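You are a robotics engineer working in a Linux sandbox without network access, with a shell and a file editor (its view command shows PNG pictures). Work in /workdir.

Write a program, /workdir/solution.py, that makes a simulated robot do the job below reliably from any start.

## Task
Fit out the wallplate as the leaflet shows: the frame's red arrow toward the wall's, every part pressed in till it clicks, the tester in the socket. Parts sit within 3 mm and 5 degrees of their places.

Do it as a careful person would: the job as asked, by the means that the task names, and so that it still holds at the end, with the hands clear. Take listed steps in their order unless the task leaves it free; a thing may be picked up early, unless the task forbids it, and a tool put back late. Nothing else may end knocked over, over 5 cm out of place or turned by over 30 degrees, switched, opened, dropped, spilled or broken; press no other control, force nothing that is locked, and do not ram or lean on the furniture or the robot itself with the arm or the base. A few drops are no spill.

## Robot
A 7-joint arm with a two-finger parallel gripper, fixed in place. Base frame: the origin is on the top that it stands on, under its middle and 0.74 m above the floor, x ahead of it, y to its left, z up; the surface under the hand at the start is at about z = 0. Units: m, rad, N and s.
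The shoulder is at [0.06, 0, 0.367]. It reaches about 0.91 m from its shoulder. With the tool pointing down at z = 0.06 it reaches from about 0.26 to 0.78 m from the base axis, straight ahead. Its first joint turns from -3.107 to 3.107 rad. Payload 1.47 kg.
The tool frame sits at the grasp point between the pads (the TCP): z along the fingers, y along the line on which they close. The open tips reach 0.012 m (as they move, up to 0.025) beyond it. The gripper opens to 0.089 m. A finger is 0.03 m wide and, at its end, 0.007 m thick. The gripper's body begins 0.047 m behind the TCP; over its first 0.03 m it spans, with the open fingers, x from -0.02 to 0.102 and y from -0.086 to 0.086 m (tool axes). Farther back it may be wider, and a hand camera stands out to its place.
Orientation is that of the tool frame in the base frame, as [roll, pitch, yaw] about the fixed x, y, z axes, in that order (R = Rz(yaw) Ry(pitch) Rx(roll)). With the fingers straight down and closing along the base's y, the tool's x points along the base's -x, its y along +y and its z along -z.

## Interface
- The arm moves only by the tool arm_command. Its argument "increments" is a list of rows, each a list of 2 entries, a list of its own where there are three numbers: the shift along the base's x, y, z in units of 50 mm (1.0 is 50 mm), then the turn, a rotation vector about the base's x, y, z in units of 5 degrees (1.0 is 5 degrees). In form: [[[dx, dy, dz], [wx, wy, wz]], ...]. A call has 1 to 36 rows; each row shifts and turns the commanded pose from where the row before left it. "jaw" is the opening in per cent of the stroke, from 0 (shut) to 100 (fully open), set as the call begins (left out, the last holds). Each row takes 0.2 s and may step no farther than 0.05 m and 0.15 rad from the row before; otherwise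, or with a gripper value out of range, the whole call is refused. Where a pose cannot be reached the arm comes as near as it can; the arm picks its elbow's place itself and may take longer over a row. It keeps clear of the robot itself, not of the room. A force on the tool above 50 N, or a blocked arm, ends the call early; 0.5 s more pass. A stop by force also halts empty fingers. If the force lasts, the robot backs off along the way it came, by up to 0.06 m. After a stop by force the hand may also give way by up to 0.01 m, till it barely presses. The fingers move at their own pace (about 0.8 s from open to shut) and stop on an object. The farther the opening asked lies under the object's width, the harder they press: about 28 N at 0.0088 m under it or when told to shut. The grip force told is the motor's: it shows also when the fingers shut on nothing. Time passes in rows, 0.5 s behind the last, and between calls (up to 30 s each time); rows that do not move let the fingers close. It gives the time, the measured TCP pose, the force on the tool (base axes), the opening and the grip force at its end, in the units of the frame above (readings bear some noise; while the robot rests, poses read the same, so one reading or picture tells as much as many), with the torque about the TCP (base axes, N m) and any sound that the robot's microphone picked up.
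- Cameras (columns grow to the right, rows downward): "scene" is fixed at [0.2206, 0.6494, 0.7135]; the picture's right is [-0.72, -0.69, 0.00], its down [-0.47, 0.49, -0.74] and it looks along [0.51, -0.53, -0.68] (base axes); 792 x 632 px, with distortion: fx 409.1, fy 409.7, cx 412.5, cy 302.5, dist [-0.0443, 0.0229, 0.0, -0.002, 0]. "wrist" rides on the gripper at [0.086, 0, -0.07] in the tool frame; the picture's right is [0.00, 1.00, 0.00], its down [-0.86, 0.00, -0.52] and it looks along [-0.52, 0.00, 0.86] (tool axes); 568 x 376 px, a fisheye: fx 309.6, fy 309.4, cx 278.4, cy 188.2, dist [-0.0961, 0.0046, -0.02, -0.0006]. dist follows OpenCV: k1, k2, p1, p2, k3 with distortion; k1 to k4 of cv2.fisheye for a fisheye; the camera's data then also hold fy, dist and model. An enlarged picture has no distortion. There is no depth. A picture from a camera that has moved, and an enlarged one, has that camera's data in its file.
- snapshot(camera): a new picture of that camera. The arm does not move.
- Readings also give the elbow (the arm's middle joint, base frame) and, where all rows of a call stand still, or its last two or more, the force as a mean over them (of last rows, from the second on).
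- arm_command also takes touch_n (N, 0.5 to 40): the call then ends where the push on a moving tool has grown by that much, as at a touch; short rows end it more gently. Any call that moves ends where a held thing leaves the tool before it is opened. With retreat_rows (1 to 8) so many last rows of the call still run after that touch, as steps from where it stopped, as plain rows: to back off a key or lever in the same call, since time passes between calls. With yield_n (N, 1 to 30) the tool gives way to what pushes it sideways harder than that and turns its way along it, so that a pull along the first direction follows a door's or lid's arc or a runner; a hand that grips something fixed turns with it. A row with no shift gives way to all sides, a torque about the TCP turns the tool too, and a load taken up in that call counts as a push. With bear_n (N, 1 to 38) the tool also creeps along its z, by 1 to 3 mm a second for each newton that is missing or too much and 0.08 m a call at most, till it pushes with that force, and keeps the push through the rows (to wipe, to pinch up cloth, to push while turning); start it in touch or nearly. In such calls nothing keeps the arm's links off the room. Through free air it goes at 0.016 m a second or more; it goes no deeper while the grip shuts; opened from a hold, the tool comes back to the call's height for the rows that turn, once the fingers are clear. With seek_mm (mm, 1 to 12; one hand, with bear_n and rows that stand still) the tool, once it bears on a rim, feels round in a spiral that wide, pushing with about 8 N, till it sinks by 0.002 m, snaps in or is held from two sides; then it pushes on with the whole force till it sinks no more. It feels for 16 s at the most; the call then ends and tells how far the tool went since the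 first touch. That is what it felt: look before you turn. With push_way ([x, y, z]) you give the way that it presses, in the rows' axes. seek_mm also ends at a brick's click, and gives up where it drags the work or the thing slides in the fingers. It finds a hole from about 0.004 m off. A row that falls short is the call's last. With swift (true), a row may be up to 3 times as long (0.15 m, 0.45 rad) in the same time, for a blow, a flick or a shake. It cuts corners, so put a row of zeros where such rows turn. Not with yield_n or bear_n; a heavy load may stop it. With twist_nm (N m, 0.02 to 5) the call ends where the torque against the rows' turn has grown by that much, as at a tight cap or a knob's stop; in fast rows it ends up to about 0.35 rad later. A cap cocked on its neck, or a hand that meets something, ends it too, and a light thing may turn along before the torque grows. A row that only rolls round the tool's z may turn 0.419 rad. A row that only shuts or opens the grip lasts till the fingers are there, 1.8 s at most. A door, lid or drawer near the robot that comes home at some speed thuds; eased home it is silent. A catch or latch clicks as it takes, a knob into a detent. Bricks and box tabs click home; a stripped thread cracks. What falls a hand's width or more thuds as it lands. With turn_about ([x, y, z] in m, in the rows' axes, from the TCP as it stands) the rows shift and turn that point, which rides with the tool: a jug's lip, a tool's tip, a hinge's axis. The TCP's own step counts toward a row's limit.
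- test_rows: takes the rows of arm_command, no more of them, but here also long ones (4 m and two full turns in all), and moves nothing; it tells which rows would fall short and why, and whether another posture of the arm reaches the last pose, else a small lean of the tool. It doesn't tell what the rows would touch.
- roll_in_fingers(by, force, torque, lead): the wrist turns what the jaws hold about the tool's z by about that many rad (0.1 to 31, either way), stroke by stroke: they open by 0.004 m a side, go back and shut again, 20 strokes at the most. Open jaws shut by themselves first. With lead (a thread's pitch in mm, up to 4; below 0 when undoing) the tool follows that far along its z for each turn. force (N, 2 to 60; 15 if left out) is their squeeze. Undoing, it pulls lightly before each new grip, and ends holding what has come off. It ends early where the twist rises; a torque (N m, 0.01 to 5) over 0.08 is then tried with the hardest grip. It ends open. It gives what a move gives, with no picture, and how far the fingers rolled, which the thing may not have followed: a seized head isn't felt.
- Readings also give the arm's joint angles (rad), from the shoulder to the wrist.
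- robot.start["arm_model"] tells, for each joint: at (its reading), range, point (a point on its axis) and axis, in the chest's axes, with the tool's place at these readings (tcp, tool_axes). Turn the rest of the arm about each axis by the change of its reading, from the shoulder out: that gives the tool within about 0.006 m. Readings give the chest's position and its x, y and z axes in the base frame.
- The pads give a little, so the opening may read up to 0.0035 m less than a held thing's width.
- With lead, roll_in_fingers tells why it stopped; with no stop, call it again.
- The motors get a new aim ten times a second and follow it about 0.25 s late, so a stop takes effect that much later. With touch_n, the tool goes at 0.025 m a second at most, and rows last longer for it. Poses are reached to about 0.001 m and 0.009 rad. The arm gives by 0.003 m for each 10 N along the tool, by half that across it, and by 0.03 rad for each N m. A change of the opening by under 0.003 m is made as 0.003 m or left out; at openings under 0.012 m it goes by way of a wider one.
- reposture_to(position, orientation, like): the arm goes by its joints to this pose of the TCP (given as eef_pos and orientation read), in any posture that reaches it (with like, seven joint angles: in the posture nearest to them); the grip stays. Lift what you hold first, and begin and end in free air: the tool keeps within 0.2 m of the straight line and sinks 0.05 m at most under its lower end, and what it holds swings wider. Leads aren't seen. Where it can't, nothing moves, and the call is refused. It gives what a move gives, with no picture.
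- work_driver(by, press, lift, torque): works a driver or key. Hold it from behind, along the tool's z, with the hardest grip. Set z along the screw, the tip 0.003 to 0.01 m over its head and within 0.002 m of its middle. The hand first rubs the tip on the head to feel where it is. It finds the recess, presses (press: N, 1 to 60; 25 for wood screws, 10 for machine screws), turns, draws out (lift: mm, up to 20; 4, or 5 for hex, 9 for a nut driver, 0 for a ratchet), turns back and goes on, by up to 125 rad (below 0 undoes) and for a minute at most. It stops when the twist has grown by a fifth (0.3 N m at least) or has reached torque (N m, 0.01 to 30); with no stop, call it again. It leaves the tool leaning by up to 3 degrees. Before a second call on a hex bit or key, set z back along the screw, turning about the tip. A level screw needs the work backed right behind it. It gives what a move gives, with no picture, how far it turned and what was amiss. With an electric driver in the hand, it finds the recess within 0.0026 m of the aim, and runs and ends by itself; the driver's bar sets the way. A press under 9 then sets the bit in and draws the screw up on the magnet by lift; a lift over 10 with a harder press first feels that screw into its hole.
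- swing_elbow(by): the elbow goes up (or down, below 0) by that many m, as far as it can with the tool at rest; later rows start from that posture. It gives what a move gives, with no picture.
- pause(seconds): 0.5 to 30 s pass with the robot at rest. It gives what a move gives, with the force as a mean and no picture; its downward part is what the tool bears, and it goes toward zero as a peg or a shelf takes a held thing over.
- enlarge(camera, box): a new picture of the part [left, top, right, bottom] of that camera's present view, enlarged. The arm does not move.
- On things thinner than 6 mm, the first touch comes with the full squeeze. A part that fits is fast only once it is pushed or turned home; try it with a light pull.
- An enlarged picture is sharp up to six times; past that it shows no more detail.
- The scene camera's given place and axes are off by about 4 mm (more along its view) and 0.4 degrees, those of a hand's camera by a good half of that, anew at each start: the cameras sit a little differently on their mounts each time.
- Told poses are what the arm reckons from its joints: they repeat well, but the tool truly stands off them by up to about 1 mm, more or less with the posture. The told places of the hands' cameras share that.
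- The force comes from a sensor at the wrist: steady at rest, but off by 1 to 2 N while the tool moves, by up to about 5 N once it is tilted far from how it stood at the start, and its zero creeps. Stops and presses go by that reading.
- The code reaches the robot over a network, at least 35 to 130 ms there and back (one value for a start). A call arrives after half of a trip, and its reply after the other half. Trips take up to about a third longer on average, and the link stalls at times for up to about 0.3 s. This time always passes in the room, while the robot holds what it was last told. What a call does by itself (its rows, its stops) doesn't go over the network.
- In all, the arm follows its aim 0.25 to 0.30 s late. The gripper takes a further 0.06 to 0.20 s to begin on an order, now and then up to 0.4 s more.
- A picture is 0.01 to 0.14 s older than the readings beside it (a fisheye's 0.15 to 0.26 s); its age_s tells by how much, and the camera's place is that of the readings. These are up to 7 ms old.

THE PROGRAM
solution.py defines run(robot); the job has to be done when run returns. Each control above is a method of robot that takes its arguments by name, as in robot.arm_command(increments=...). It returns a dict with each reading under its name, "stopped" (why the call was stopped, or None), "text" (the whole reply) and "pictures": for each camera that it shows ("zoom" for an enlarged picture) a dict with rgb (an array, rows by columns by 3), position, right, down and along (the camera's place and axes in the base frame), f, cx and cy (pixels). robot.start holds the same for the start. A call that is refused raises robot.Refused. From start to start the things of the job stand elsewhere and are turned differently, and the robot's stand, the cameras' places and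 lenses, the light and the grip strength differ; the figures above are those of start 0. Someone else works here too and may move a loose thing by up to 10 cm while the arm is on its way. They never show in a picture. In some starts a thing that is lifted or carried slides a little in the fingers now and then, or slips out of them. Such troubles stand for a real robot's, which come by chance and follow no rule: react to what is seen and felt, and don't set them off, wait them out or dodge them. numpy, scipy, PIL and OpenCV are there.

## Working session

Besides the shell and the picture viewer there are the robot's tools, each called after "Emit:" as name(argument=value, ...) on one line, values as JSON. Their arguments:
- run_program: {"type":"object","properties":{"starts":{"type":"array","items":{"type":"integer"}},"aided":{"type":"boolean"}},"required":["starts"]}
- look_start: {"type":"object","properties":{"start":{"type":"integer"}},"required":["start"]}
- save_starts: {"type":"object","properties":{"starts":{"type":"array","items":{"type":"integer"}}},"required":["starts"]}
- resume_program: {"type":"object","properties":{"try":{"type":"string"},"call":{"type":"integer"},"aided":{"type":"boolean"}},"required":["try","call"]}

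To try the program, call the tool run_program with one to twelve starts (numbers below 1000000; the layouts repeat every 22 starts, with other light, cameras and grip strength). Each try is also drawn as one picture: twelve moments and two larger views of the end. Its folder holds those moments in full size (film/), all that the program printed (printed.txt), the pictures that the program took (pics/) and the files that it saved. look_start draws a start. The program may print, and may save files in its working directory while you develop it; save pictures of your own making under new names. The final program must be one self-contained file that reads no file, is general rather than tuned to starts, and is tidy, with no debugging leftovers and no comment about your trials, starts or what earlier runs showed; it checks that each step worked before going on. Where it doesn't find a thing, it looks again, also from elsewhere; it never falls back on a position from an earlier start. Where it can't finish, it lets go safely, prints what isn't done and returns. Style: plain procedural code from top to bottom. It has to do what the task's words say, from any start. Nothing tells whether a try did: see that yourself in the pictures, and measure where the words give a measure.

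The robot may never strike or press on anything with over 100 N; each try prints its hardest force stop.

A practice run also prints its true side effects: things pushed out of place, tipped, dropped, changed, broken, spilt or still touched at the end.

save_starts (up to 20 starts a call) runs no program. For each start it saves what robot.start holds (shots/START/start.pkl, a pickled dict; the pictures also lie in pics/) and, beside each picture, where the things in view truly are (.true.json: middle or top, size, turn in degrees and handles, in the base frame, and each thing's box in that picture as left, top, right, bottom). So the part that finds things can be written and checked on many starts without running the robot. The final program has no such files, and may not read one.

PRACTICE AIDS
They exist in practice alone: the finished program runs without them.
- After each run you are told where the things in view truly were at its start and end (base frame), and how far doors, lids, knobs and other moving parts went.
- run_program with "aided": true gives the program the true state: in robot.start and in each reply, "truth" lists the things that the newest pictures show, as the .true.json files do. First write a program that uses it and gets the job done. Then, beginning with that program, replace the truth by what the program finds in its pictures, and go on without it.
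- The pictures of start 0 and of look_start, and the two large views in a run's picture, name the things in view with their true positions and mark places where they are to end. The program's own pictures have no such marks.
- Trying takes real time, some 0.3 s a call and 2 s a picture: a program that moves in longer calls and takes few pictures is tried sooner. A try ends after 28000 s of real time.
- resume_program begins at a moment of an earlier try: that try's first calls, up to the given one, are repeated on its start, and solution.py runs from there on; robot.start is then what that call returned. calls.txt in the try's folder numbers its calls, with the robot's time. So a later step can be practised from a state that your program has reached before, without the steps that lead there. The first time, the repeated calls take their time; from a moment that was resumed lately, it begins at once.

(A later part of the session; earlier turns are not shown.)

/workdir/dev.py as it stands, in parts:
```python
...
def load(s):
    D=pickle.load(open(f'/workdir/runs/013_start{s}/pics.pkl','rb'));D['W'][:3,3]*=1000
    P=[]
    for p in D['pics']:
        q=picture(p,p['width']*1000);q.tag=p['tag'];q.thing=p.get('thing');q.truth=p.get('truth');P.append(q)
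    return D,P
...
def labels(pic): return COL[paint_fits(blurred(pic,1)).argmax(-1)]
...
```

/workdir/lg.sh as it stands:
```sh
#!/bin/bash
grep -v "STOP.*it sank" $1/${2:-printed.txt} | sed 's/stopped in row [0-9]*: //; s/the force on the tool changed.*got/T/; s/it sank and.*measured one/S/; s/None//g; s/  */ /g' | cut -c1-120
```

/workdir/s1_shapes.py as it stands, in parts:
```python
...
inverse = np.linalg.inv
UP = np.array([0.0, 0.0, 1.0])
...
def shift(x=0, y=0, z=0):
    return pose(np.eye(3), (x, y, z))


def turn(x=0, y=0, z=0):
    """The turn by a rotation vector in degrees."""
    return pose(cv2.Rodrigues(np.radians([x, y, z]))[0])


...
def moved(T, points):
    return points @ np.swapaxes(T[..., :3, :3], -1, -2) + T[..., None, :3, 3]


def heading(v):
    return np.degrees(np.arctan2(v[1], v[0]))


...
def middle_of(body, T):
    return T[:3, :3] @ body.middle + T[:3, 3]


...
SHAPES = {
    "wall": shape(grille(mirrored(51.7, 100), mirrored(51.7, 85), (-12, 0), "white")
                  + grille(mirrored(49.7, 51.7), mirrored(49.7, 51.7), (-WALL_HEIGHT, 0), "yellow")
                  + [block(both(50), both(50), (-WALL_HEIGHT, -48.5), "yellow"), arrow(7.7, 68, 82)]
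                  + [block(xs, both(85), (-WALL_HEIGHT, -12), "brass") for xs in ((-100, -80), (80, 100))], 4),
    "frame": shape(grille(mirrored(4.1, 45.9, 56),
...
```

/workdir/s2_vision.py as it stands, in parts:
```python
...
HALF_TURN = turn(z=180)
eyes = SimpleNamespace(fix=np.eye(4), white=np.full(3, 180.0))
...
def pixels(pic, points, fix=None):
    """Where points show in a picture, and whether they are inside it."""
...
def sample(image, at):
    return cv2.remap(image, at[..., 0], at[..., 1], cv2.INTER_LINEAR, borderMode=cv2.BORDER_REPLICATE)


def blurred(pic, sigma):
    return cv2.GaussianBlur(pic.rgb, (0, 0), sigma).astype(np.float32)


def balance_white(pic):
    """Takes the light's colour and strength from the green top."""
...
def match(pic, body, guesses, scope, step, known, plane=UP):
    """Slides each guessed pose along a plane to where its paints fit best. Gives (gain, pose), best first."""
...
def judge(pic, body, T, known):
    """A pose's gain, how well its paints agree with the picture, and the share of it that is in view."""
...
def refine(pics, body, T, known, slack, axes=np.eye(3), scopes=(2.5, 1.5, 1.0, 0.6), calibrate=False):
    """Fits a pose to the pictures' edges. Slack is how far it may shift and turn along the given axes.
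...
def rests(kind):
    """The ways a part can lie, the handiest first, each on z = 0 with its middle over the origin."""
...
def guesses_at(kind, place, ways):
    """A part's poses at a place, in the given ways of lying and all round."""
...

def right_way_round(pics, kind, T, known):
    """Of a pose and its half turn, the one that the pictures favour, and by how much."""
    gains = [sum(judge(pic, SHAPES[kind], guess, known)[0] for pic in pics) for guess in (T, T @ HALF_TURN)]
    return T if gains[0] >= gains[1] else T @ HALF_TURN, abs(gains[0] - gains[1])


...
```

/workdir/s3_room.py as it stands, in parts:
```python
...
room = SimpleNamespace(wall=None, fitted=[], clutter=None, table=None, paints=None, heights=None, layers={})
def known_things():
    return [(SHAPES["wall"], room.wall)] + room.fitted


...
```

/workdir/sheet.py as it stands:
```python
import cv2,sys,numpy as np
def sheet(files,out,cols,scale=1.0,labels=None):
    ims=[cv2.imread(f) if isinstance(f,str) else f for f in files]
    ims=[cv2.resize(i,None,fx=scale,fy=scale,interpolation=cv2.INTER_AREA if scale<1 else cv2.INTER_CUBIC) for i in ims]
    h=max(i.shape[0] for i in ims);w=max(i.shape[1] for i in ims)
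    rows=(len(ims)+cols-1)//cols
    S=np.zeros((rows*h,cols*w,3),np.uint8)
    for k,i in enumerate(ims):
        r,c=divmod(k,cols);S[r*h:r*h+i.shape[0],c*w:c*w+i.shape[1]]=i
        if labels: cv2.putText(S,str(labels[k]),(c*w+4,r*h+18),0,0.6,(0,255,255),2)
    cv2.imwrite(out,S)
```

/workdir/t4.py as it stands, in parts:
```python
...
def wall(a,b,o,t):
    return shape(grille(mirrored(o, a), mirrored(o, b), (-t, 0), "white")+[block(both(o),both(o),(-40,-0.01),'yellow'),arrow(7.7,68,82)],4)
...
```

View /workdir/tmp/red.png

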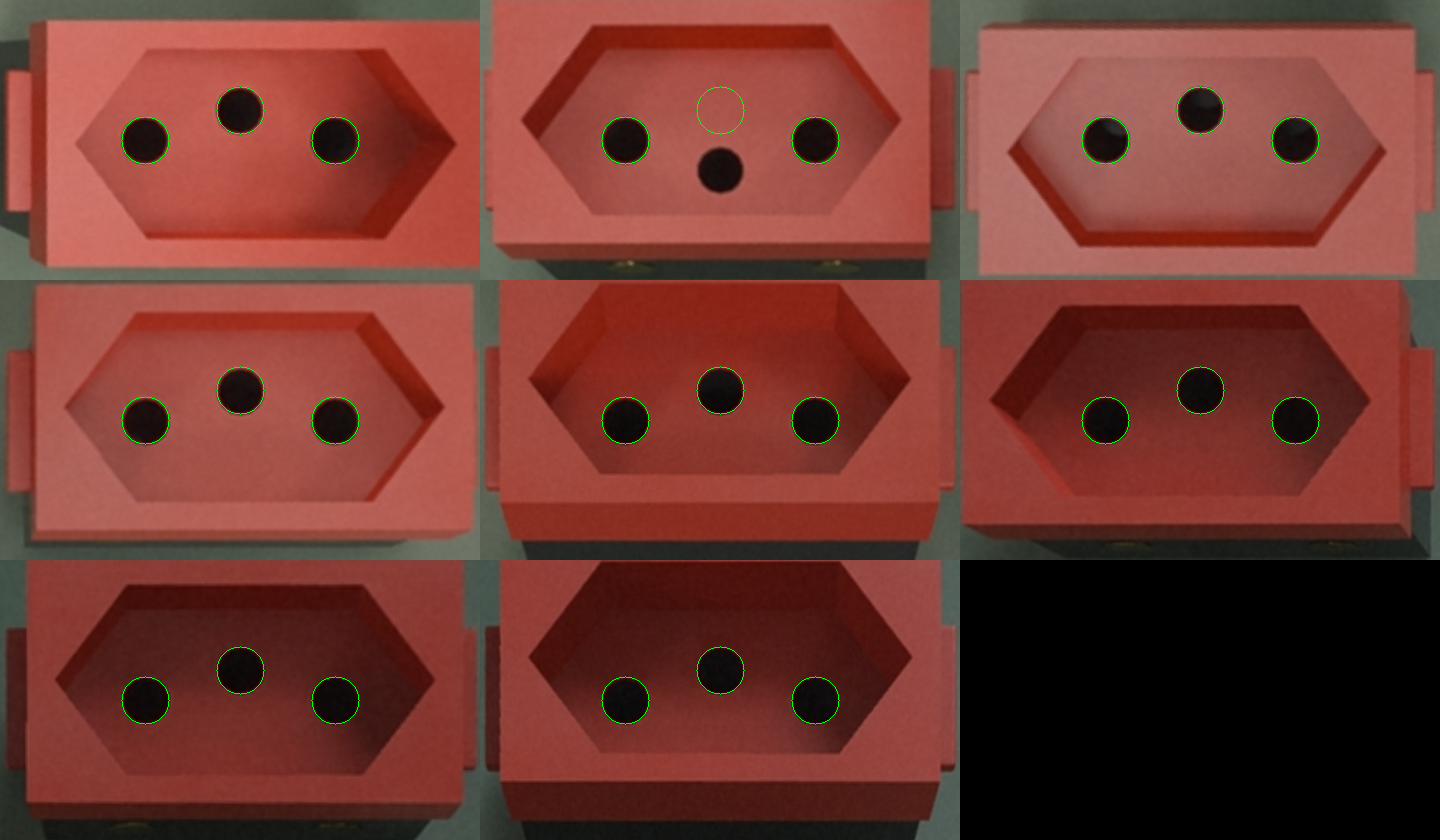

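```bash
cd /workdir && for s in 0 13; do ./lg.sh runs/017_start$s | sed -n '/STEP 7/,$p'; done; ./lg.sh runs/017_start5 | tail -12;  ./lg.sh runs/017_start20 | tail -12
```

```text
STEP 7 cover call 509 t 834 cpu 94
 identify cover cover 0.93 [ 384.7 -143.4 11. ] [-0. -0. 99.]
 move True 1.2 lean 0 0 gap 22.2 [495. 185. 63.]
 identify cover cover 0.93 [ 384.6 -143.3 11. ] [-0. -0. 99.]
 picked 6.0 of 6.2 [-0.3 0.3 0.6]
 hold 0.7 [ 0.1 -0.1 0.8] [-0.1 -0.2 0.1]
 touch [ 0.5 -0.1 4.7] 
STEP 8 tester call 532 t 868 cpu 97
 identify tester tester 0.82 [277.7 166.3 11.1] [ 5. -125. -125.]
 margin 36
 move True 3.8 lean 55 35 gap 54 [460. 184. 56.]
 identify tester tester 0.78 [277.3 166. 11.1] [ 4. -125. -125.]
 picked 38.0 of 38 [-0. -0.8 -0.7]
 hold 0.89 [-1.5 0.1 2.3] [ 0. 1. -0.2]
 touch [-0. -1.2 13.8] T 
 seek [ 0. -1.6 6.1] S 
 seek [-0.3 0.1 5.6] S 
 hold 0.89 [-0.2 0.1 -0.4] [-0.1 0.2 0. ]
 touch [ 0.4 -0.8 14.2] T 
 seek [-0.3 -2.1 5.9] S 
 seek [1.3 0.1 3.1] 
 push 12 [1.3 0.5 1.9] [-1.2, -0.4, 11.6]
 push 20 [ 1. 0.2 -2.3] snap [-3.0, -1.8, 19.0]
 eased [ 1.3 -0.2 -1.5]
STEP 9 knob call 569 t 969 cpu 104
 identify knob knob 0.91 [376.2 47.8 0.1] [-0. 0. 9.]
 move True 0.6 lean 15 15 gap 36 [494. 150. 64.]
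 identify knob knob 0.82 [376.9 48.5 0.1] [-0. 0. 11.]
 picked 20.0 of 20 [-0.2 0.6 0.1]
 hold 0.7 [-0.3 0. 0.9] [0. 0.7 0. ]
 touch [-0.4 0.9 2.6] T 
 push 12 [-1.2 1.5 2. ] [-2.9, -1.9, 11.3]
 HEARD 591 arm_command snap, snap
 push 20 [-0.5 1.5 -0.5] snap, snap [-8.3, -4.3, 21.3]
 eased [-0.3 1.3 -0.5]
END call 594 t 1008 cpu 108
STEP 7 cover call 496 t 874 cpu 89
 identify cover cover 0.93 [ 327.4 -154.4 11. ] [ -0. 0. 138.]
 move True 2.4 lean 0 0 gap 16.2 [495. 113. 64.]
 identify cover cover 0.93 [ 327.6 -154.2 11. ] [ -0. -0. 138.]
 picked 5.9 of 6.2 [-0.6 0. -0.3]
 REFUSED 515 reposture_to it found no way there; nothing moved
 REFUSED 517 reposture_to it found no way there; nothing moved
 hold 0.65 [-0.7 0.3 0.4] [-0. -0.3 0.3]
 touch [-0.1 0.1 5.1] 
STEP 8 tester call 526 t 922 cpu 92
 identify tester tester 0.13 [ -41.4 -288.8 45. ] [-142. -111. 0.]
 REFUSED 536 reposture_to it found no way there; nothing moved
 identify tester tester 0.1 [ 142. -251.6 45. ] [ 46. 174. 0.]
 identify tester tester 0.84 [312.4 69.7 11.1] [89. 18. 18.]
 margin 0
 margin 20
 margin 63
 move False 1.7 lean 15 15 gap 54 [361. 261. 11.]
 identify tester tester 0.73 [312.1 69.6 11.5] [89. 19. 19.]
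 picked 38.1 of 38 [-0.3 -0.4 -0.1]
 hold 0.85 [-1.3 0.4 1.3] [ 0. -1. 0.]
 set [ 0.3 0.6 -0.9]
 identify tester tester 0.72 [362.9 262.6 11.1] [52. 91. 91.]
 margin 3
 margin 87
 move True 3.7 lean 45 45 gap 54 [460. 113. 56.]
 identify tester tester 0.81 [362.3 262.8 11. ] [53. 90. 91.]
 picked 38.1 of 38 [ 0.3 0.5 -1.3]
 hold 0.68 [-2.5 0.3 3.3] [ 0. -1.7 0.2]
 touch [-0.1 -0.1 24.5] T 
 seek [ 0.6 -5.6 11.7] S 
 seek [-0.3 -4.3 5.7] S 
 hold 0.66 [0.1 0.1 0.2] [0. 0.3 0.1]
 touch [-0.5 -0.5 17.8] T 
 seek [ 0.1 -5.3 12.8] S 
 seek [ 0.7 -4.9 5.5] S 
 hold 0.69 [-0.2 0.2 0.2] [-0.1 0. -0.1]
 touch [ 0.2 -0.6 19.9] T 
 seek [ 0.1 -5.7 10.9] S 
 seek [ 0.1 -4.1 4.9] S 
Traceback (most recent call last):
 File "solution.py", line 1347, in run
 try: (experiment if 'experiment' in globals() else real_run)(robot)
 ~~~~~~~~~~~~~~~~~~~~~~~~~~~~~~~~~~~~~~~~~~~~~~~~~~~~~~~^^^^^^^
 File "solution.py", line 1314, in run
 bring(seat, find(seat.kind))
 ~~~~~^^^^^^^^^^^^^^^^^^^^^^^
 File "solution.py", line 1292, in bring
 insert(move, seat)
 ~~~~~~^^^^^^^^^^^^
 File "solution.py", line 1259, in insert
 raise RuntimeError(f"the {kind} part would not go into its seat")
RuntimeError: the tester part would not go into its seat

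END call 617 t 1096 cpu 104
 ~~~~~~~~~~~~~~~~~~~~~~~~~~~~~~~~~~~~~~~~~~~~~~~~~~~~~~~^^^^^^^
 File "solution.py", line 1314, in run
 bring(seat, find(seat.kind))
 ~~~~~^^^^^^^^^^^^^^^^^^^^^^^
 File "solution.py", line 1290, in bring
 pick(seat.kind, T, move.grasp)
 ~~~~^^^^^^^^^^^^^^^^^^^^^^^^^^
 File "solution.py", line 1189, in pick
 raise RuntimeError(f"the fingers met something on their way to the {kind} part")
RuntimeError: the fingers met something on their way to the frame part

END call 70 t 89 cpu 10
 ~~~~^^^^^^^^^^^
 File "solution.py", line 1168, in find
 if (T := examine(kind, place, rests(kind))) is not :
 ~~~~~~~^^^^^^^^^^^^^^^^^^^^^^^^^^
 File "solution.py", line 1149, in examine
 pics = [look_at(place + 12 * UP, half)]
 ~~~~~~~^^^^^^^^^^^^^^^^^^^^^^^
 File "solution.py", line 1073, in look_at
 raise RuntimeError("there is no place to look from")
RuntimeError: there is no place to look from

END call 37 t 50 cpu 14
```

```bash
cd /workdir && cat > t13.py <<'E'
from dev import *
ims=[]
for s in (3,11):
    D,P=load(s)
    balance_white([p for p in P if p.tag=='survey'][0])
    for p in P:
        if p.tag=='wallnear' or (p.thing and 'tester' in str(p.thing)) or 'tester' in p.tag:
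            ims+= [np.hstack([p.rgb[:,:,::-1],labels(p)])]
            print(s,p.tag)
sheet(ims[:2]+ims[-2:]+[ims[len(ims)//2-1]]+[ims[len(ims)//2]],'tmp/a.png',2,0.65)
E
python3 t13.py
```

```text
3 orange socket tester
3 wallnear
3 wallnear
3 wallnear
3 wallnear
11 orange socket tester
11 wallnear
11 wallnear
11 wallnear
```

View /workdir/tmp/a.png

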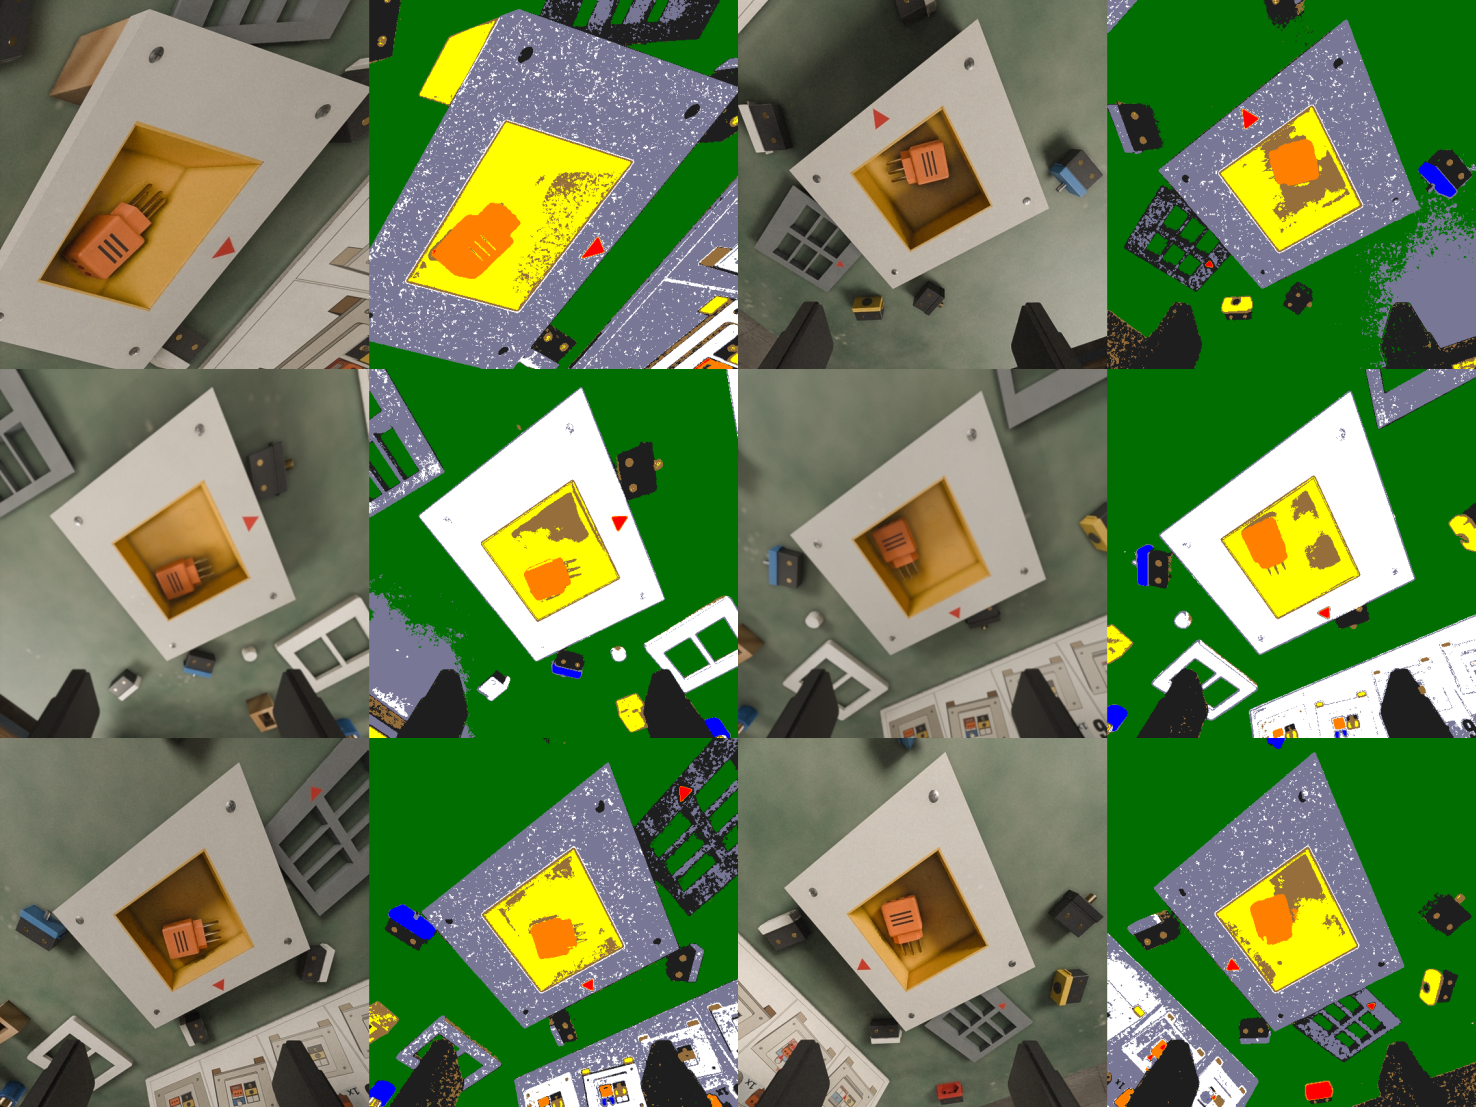

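```bash
cd /workdir && cat t2.py; cat t10.py
```

```text
from dev import *
ims=[];res={}
for s in SETS:
    D,P=load(s);eyes.fix=np.eye(4)
    S=[p for p in P if p.tag=='survey'];balance_white(S[3])
    Wp=[p for p in P if p.tag in('wall','wallnear')]
    t=time.time();W=D['W']
    W,q=recognise([p for p in P if p.tag=='wallnear'][0],'wall',[W],15,[])
    W,o=refine(Wp,SHAPES['wall'],W,[],(5,5,0.03,0.05,0.05,5),scopes=(5,3,2,1.2,0.8),calibrate=True)
    print(s,W[:3,3].round(1),turned(W).round(2),round(q,2),round(o,2),'fix',eyes.fix[:3,3].round(2),turned(eyes.fix).round(2),round(time.time()-t,1))
    known=[(SHAPES['wall'],W)];line=''
    res[s]=dict(W=W,fix=eyes.fix,white=eyes.white,parts={})
    for i,p in enumerate(P):
        if p.tag in KIND:
            k=KIND[p.tag];c=np.array(p.thing['centre'])*1000;t=time.time()
            T,q=recognise(p,k,guesses_at(k,(c[0]+4,c[1]-5,4 if c[2]>14 else 0),rests(k)[:2]),15,known)
            T,m=right_way_round([p],k,T,known)
            e=moved(T,SHAPES[k].middle[None])[0]-c;dy=(heading(T[:3,0])-p.thing['yaw']+90)%180-90
            line+=' %s %.2f %.1f %.0f°%s|'%(k[:3],q,np.hypot(*e[:2]),dy if k!='knob' else 0,' m%.0f'%m if k in('frame','tester') else '')
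            res[s]['parts'][i]=(k,T,q)
            if q<0.55: ims.append(cv2.resize(draw(p,SHAPES[k],T,known),(300,300)))
    print('   ',line,round(time.time()-t,2))
pickle.dump(res,open('tmp/res.pkl','wb'))
sheet(ims[:18],'tmp/a.png',6)
# offline planning test with the dataset's maps and recognised poses
from t7 import *
ONLY=[int(a) for a in sys.argv[1:]] or SETS
for s in ONLY:
    D,P=load(s);m=maps[s];room.wall=res[s]['W'];eyes.fix=res[s]['fix'];eyes.white=res[s]['white'];room.fitted=[]
    room.clutter=m['clutter'].astype(np.float32);room.table=m['table'];room.paints=m['paints'].astype(np.float32);redraw()
    read_model(D['start']);note(D['start']);arm.joints=np.array([0,0,0,1.5,0,1.5,0.])
    parts=dict(res[s]['parts']);line='';t0=time.time()
    steps=STEPS if s not in(3,11) else [STEPS[8]]+STEPS[:8]+STEPS[9:]
    for seat in steps:
        i=[i for i,v in parts.items() if v[0]==seat.kind][0];k,T,q=parts.pop(i);forget(k,T,P[i]);line+=' '+k[:3]+':'
        for n in range(4):
            mv=next_move(k,T,seat,aside=(seat is steps[0] and k=="tester" and n==0))
            if mv is None: line+='FAIL';break
            line+='%s%d/%d(%.1f)'%("F" if mv.fits else "r" if mv.grasp.pinch.rough else "s",lean_of(mv.grasp.tool),lean_of(mv.run[1]),mv.cost)
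            if mv.fits:
                if k!='tester' or s not in(3,11): room.fitted.append((SHAPES[k],mv.goal));redraw()
                break
            T=mv.goal
    print(s,line,round(time.time()-t0),flush=True)
```

```bash
cd /workdir && python3 - <<'E'
s=open('s2_vision.py').read()
i=s.index('def right_way_round')
s=s[:i]+'''def middle_hole(pic, T):
    """How much darker the socket at pose T shows where its middle hole belongs than at the place opposite."""
    spots = moved(T, np.array([[(0, 3, 0.5), (0, -3, 0.5)]]))
    hole, opposite = np.log(sample(blurred(pic, 2), pixels(pic, spots)[0])[0, :, 0] + 10)
    return opposite - hole


def right_way_round(pics, kind, T, known):
    """Of a pose and its half turn, the one that the pictures favour, and by how much."""
    lead = sum(50 * middle_hole(pic, T) if kind == "red" else
               judge(pic, SHAPES[kind], T, known)[0] - judge(pic, SHAPES[kind], T @ HALF_TURN, known)[0] for pic in pics)
    return T if lead >= 0 else T @ HALF_TURN, abs(lead)


def recognise(pics, kind, guesses, scope, known):
    """The best of the guessed poses of a resting part, fitted closely, and how sure it is, from 0 to 1.

    With more than one picture the part's height and tilt are measured too.
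    """
    body, results = SHAPES[kind], []
    slack = (5, 5, 0.03, 0.1, 0.1, 10) if len(pics) == 1 else (5, 5, 2, 3, 3, 10)
    for pic in pics:
        for _, rough in match(pic, body, guesses, scope, body.radius / 20, known)[:3]:
            pivot = shift(*middle_of(body, rough))
            near = [pivot @ turn(z=angle) @ inverse(pivot) @ rough for angle in (0, -2.5, 2.5, -5, 5, -7.5, 7.5)]
            T = match(pic, body, near, body.radius / 10, body.radius / 40, known)[0][1]
            T, outline = refine(pics, body, T, known, slack)
            gain, agreement, in_view = np.mean([judge(view, body, T, known) for view in pics], axis=0)
            results.append((gain * (1 + outline), T, outline * agreement * min(1, 2 * in_view) * (gain > 0)))
    return max(results, key=lambda item: item[0])[1:]
'''
open('s2_vision.py','w').write(s)
s=open('t2.py').read()
s=s.replace("recognise([p for p in P if p.tag=='wallnear'][0],","recognise([p for p in P if p.tag=='wallnear'][:1],").replace("recognise(p,k,","recognise([p],k,").replace("tmp/res.pkl","tmp/res2.pkl")
open('t2b.py','w').write(s)
E
cat > t14.py <<'E'
from dev import *
res=pickle.load(open('tmp/res.pkl','rb'))
for s in (3,11,0,5,18):
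    D,P=load(s);room.wall=res[s]['W'];eyes.fix=res[s]['fix'];eyes.white=res[s]['white'];room.fitted=[]
    W=[p for p in P if p.tag=='wallnear']
    tr=[t for t in D['things'] if 'tester' in t['name']][0]
    print(s,tr['centre'],tr['yaw'])
    for pics in (W[:2],W[1:3]):
      for k in ('tester','red','yellow','white','black','blue','knob'):
        t=time.time()
        T,q=recognise(pics,k,guesses_at(k,room.wall[:3,3]-48.5*UP,rests(k)),40,known_things())
        if q>0.15: print('  ',k,round(q,2),middle_of(SHAPES[k],T).round(1),round(heading(T[:3,0])),T[2,:3].round(2),round(time.time()-t,1),np.round(judge(pics[0],SHAPES[k],T,known_things()),2))
E
(python3 t2b.py | cut -c1-260 > tmp/t2b.txt &) ; python3 t14.py; sleep 20; cat tmp/t2b.txt
```

```text
3 [0.478, -0.289, 0.015] -108.0
   tester 0.64 [ 476.8 -287.7   14.1] -109 [-0.01  1.   -0.02] 1.3 [597.85   0.84   1.  ]
   tester 0.62 [ 477.4 -287.9   15.9] -109 [-0.01  1.   -0.01] 1.0 [554.77   0.85   1.  ]
11 [0.47, 0.103, 0.015] -144.0
   tester 0.62 [468.9 103.9  14.2] -144 [ 0.05  1.   -0.02] 1.4 [732.97   0.9    1.  ]
   tester 0.26 [469.1 102.5  21.5] 51 [-1.   -0.09  0.03] 1.3 [640.85   0.93   1.  ]
0 [0.277, 0.179, 0.011] -176.0
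5 [0.314, -0.018, 0.011] -16.0
18 [0.164, 0.05, 0.011] -40.0
0 [495.  184.6  52.5] [ 1.2000e-01  1.5000e-01 -1.3503e+02] 0.5 0.69 fix [ 0.57 -0.36 -0.22] [-0.09 -0.2  -0.27] 0.6
     whi 0.77 0.9 -0°| red 0.92 1.8 0°| cov 0.93 1.5 0°| kno 0.86 1.0 0°| tes 0.76 1.2 -1° m32| fra 0.98 1.0 0° m118| whi 0.83 2.1 1°| bla 0.85 1.5 -0°| yel 0.92 0.6 -0°| blu 0.82 1.3 -0°| 0.57
3 [ 479.5 -269.4   52.5] [1.0000e-02 9.0000e-02 1.7987e+02] 0.37 0.55 fix [ 0.55 -1.8   1.01] [ 0.09 -0.05 -0.14] 0.6
     blu 0.79 1.5 -1°| cov 0.83 1.4 0°| kno 0.86 1.9 0°| tes 0.55 2.5 -1° m7| fra 0.96 1.5 0° m96| yel 0.87 1.7 -0°| bla 0.90 0.4 0°| whi 0.79 0.7 0°| red 0.97 1.3 -0°| whi 0.86 1.5 -0°| 0.58
5 [495.3 113.7  52.5] [ 8.0000e-02  3.0000e-02 -1.3509e+02] 0.23 0.53 fix [-0.98 -0.3  -2.39] [-0.07  0.37 -0.1 ] 0.4
     whi 0.66 1.2 -0°| blu 0.60 0.2 -0°| cov 0.93 0.3 -0°| tes 0.73 0.8 0° m29| fra 0.68 2.1 -0° m86| whi 0.92 1.1 -0°| yel 0.92 1.0 -1°| bla 0.93 1.7 -0°| red 0.94 1.9 0°| kno 0.87 0.9 0°| 0.32
8 [566.  183.5  52.5] [-0.0000e+00 -5.0000e-02 -1.3514e+02] 0.32 0.47 fix [-1.13  0.24 -3.13] [ 0.23 -0.07  0.1 ] 0.6
     whi 0.94 1.8 0°| cov 0.93 1.6 -0°| kno 0.93 2.2 0°| tes 0.74 1.6 -0° m64| whi 0.77 1.5 -0°| blu 0.89 0.1 -1°| yel 0.83 1.5 0°| bla 0.56 1.4 0°| red 0.82 0.7 0°| fra 0.75 1.4 -0° m90| 0.47
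10 [ 380.  -270.4   52.6] [-1.5000e-01 -1.1000e-01  1.7992e+02] 0.5 0.69 fix [1.65 2.12 1.2 ] [ 0.02  0.   -0.18] 0.5
     whi 0.94 1.2 -0°| red 0.94 0.4 -0°| cov 0.87 0.2 -0°| kno 0.90 0.5 0°| tes 0.81 0.5 -1° m14| fra 0.74 2.1 -0° m94| whi 0.95 0.4 0°| yel 0.84 1.3 -1°| bla 0.83 0.1 -0°| blu 0.89 1.1 -0°| 0.55
11 [495.  113.9  52.5] [ 1.7000e-01 -1.1000e-01 -1.3518e+02] 0.54 0.45 fix [-1.16 -1.38 -2.19] [0.04 0.01 0.24] 0.4
     whi 0.94 1.7 -1°| blu 0.95 1.9 0°| cov 0.91 1.3 0°| kno 0.83 1.8 0°| tes 0.46 7.1 -58° m13| fra 0.86 1.1 -1° m105| whi 0.85 1.6 -0°| yel 0.83 0.5 -0°| red 0.94 1.1 -0°| bla 0.90 0.8 0°| 0.54
12 [ 378.9 -270.8   52.5] [-4.0000e-02  3.8000e-01  1.7986e+02] 0.59 0.44 fix [2.21 0.86 0.6 ] [ 0.07 -0.07  0.09] 0.6
     whi 0.86 2.3 0°| whi 0.89 1.2 0°| blu 0.74 0.9 -0°| bla 0.50 1.9 -1°| cov 0.69 1.1 0°| kno 0.85 1.3 0°| tes 0.78 1.1 -0° m69| fra 0.75 0.5 0° m107| yel 0.88 1.3 0°| red 0.87 1.3 -1°| 0.44
13 [493.2 111.7  52.5] [ 1.2000e-01 -1.0000e-02 -1.3467e+02] 0.42 0.37 fix [ 0.01  1.19 -0.22] [-0.21 -0.07 -0.23] 0.4
     whi 0.85 1.6 1°| cov 0.92 1.8 0°| kno 0.90 1.4 0°| tes 0.83 1.9 0° m8| fra 0.64 2.6 0° m85| whi 0.76 2.5 1°| blu 0.93 2.0 1°| yel 0.87 2.7 1°| bla 0.77 1.0 0°| red 0.93 1.8 1°| 0.39
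15 [600.5 219.8  52.5] [ 1.0000e-01  1.0000e-02 -1.3496e+02] 0.28 0.5 fix [-0.18  0.97 -1.6 ] [-0.1  -0.24  0.02] 0.4
     whi 0.84 1.3 -1°| blu 0.94 0.9 -0°| kno 0.37 2.2 0°| tes 0.69 1.1 0° m6| cov 0.62 2.3 -0°| whi 0.94 0.7 -0°| yel 0.84 0.5 -0°| bla 0.86 0.8 0°| red 0.90 1.5 -0°| fra 0.64 0.9 -0° m94| 0.45
18 [423.7 112.7  52.5] [-2.1000e-01  1.0000e-01 -1.3501e+02] 0.27 0.49 fix [-0.86 -0.89  0.3 ] [ 0.19 -0.02  0.06] 0.5
     whi 0.91 3.2 0°| whi 0.88 1.0 -0°| blu 0.94 1.7 -0°| red 0.92 3.1 -0°| cov 0.90 1.3 -0°| kno 0.92 2.2 0°| tes 0.82 1.9 -0° m78| fra 0.89 1.1 -0° m108| yel 0.85 0.6 1°| bla 0.92 0.5 -0°| 0.4
20 [ 479.2 -220.    52.5] [ 1.9000e-01 -3.0000e-02  1.7994e+02] 0.37 0.48 fix [-0.68  0.42  4.17] [-0.29  0.09  0.03] 0.5
     whi 0.92 0.4 1°| blu 0.91 0.5 0°| cov 0.91 1.2 0°| tes 0.93 1.0 0° m9| yel 0.67 1.0 -1°| bla 0.68 1.2 -0°| kno 0.84 0.9 0°| fra 0.87 0.7 -0° m102| whi 0.93 0.3 -0°| red 0.92 1.4 -0°| 0.6
21 [ 183.4 -494.6   52.5] [ 9.000e-02 -0.000e+00  1.348e+02] 0.5 0.63 fix [ 0.67 -0.69  1.03] [-0.08  0.08  0.26] 0.6
     whi 0.90 1.0 -1°| blu 0.65 1.5 -0°| red 0.79 2.0 0°| kno 0.91 0.6 0°| tes 0.78 0.2 -0° m68| cov 0.88 3.3 -1°| whi 0.84 2.5 -1°| yel 0.78 3.2 -0°| bla 0.78 2.4 0°| fra 0.71 2.7 -0° m101| 0.44
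```

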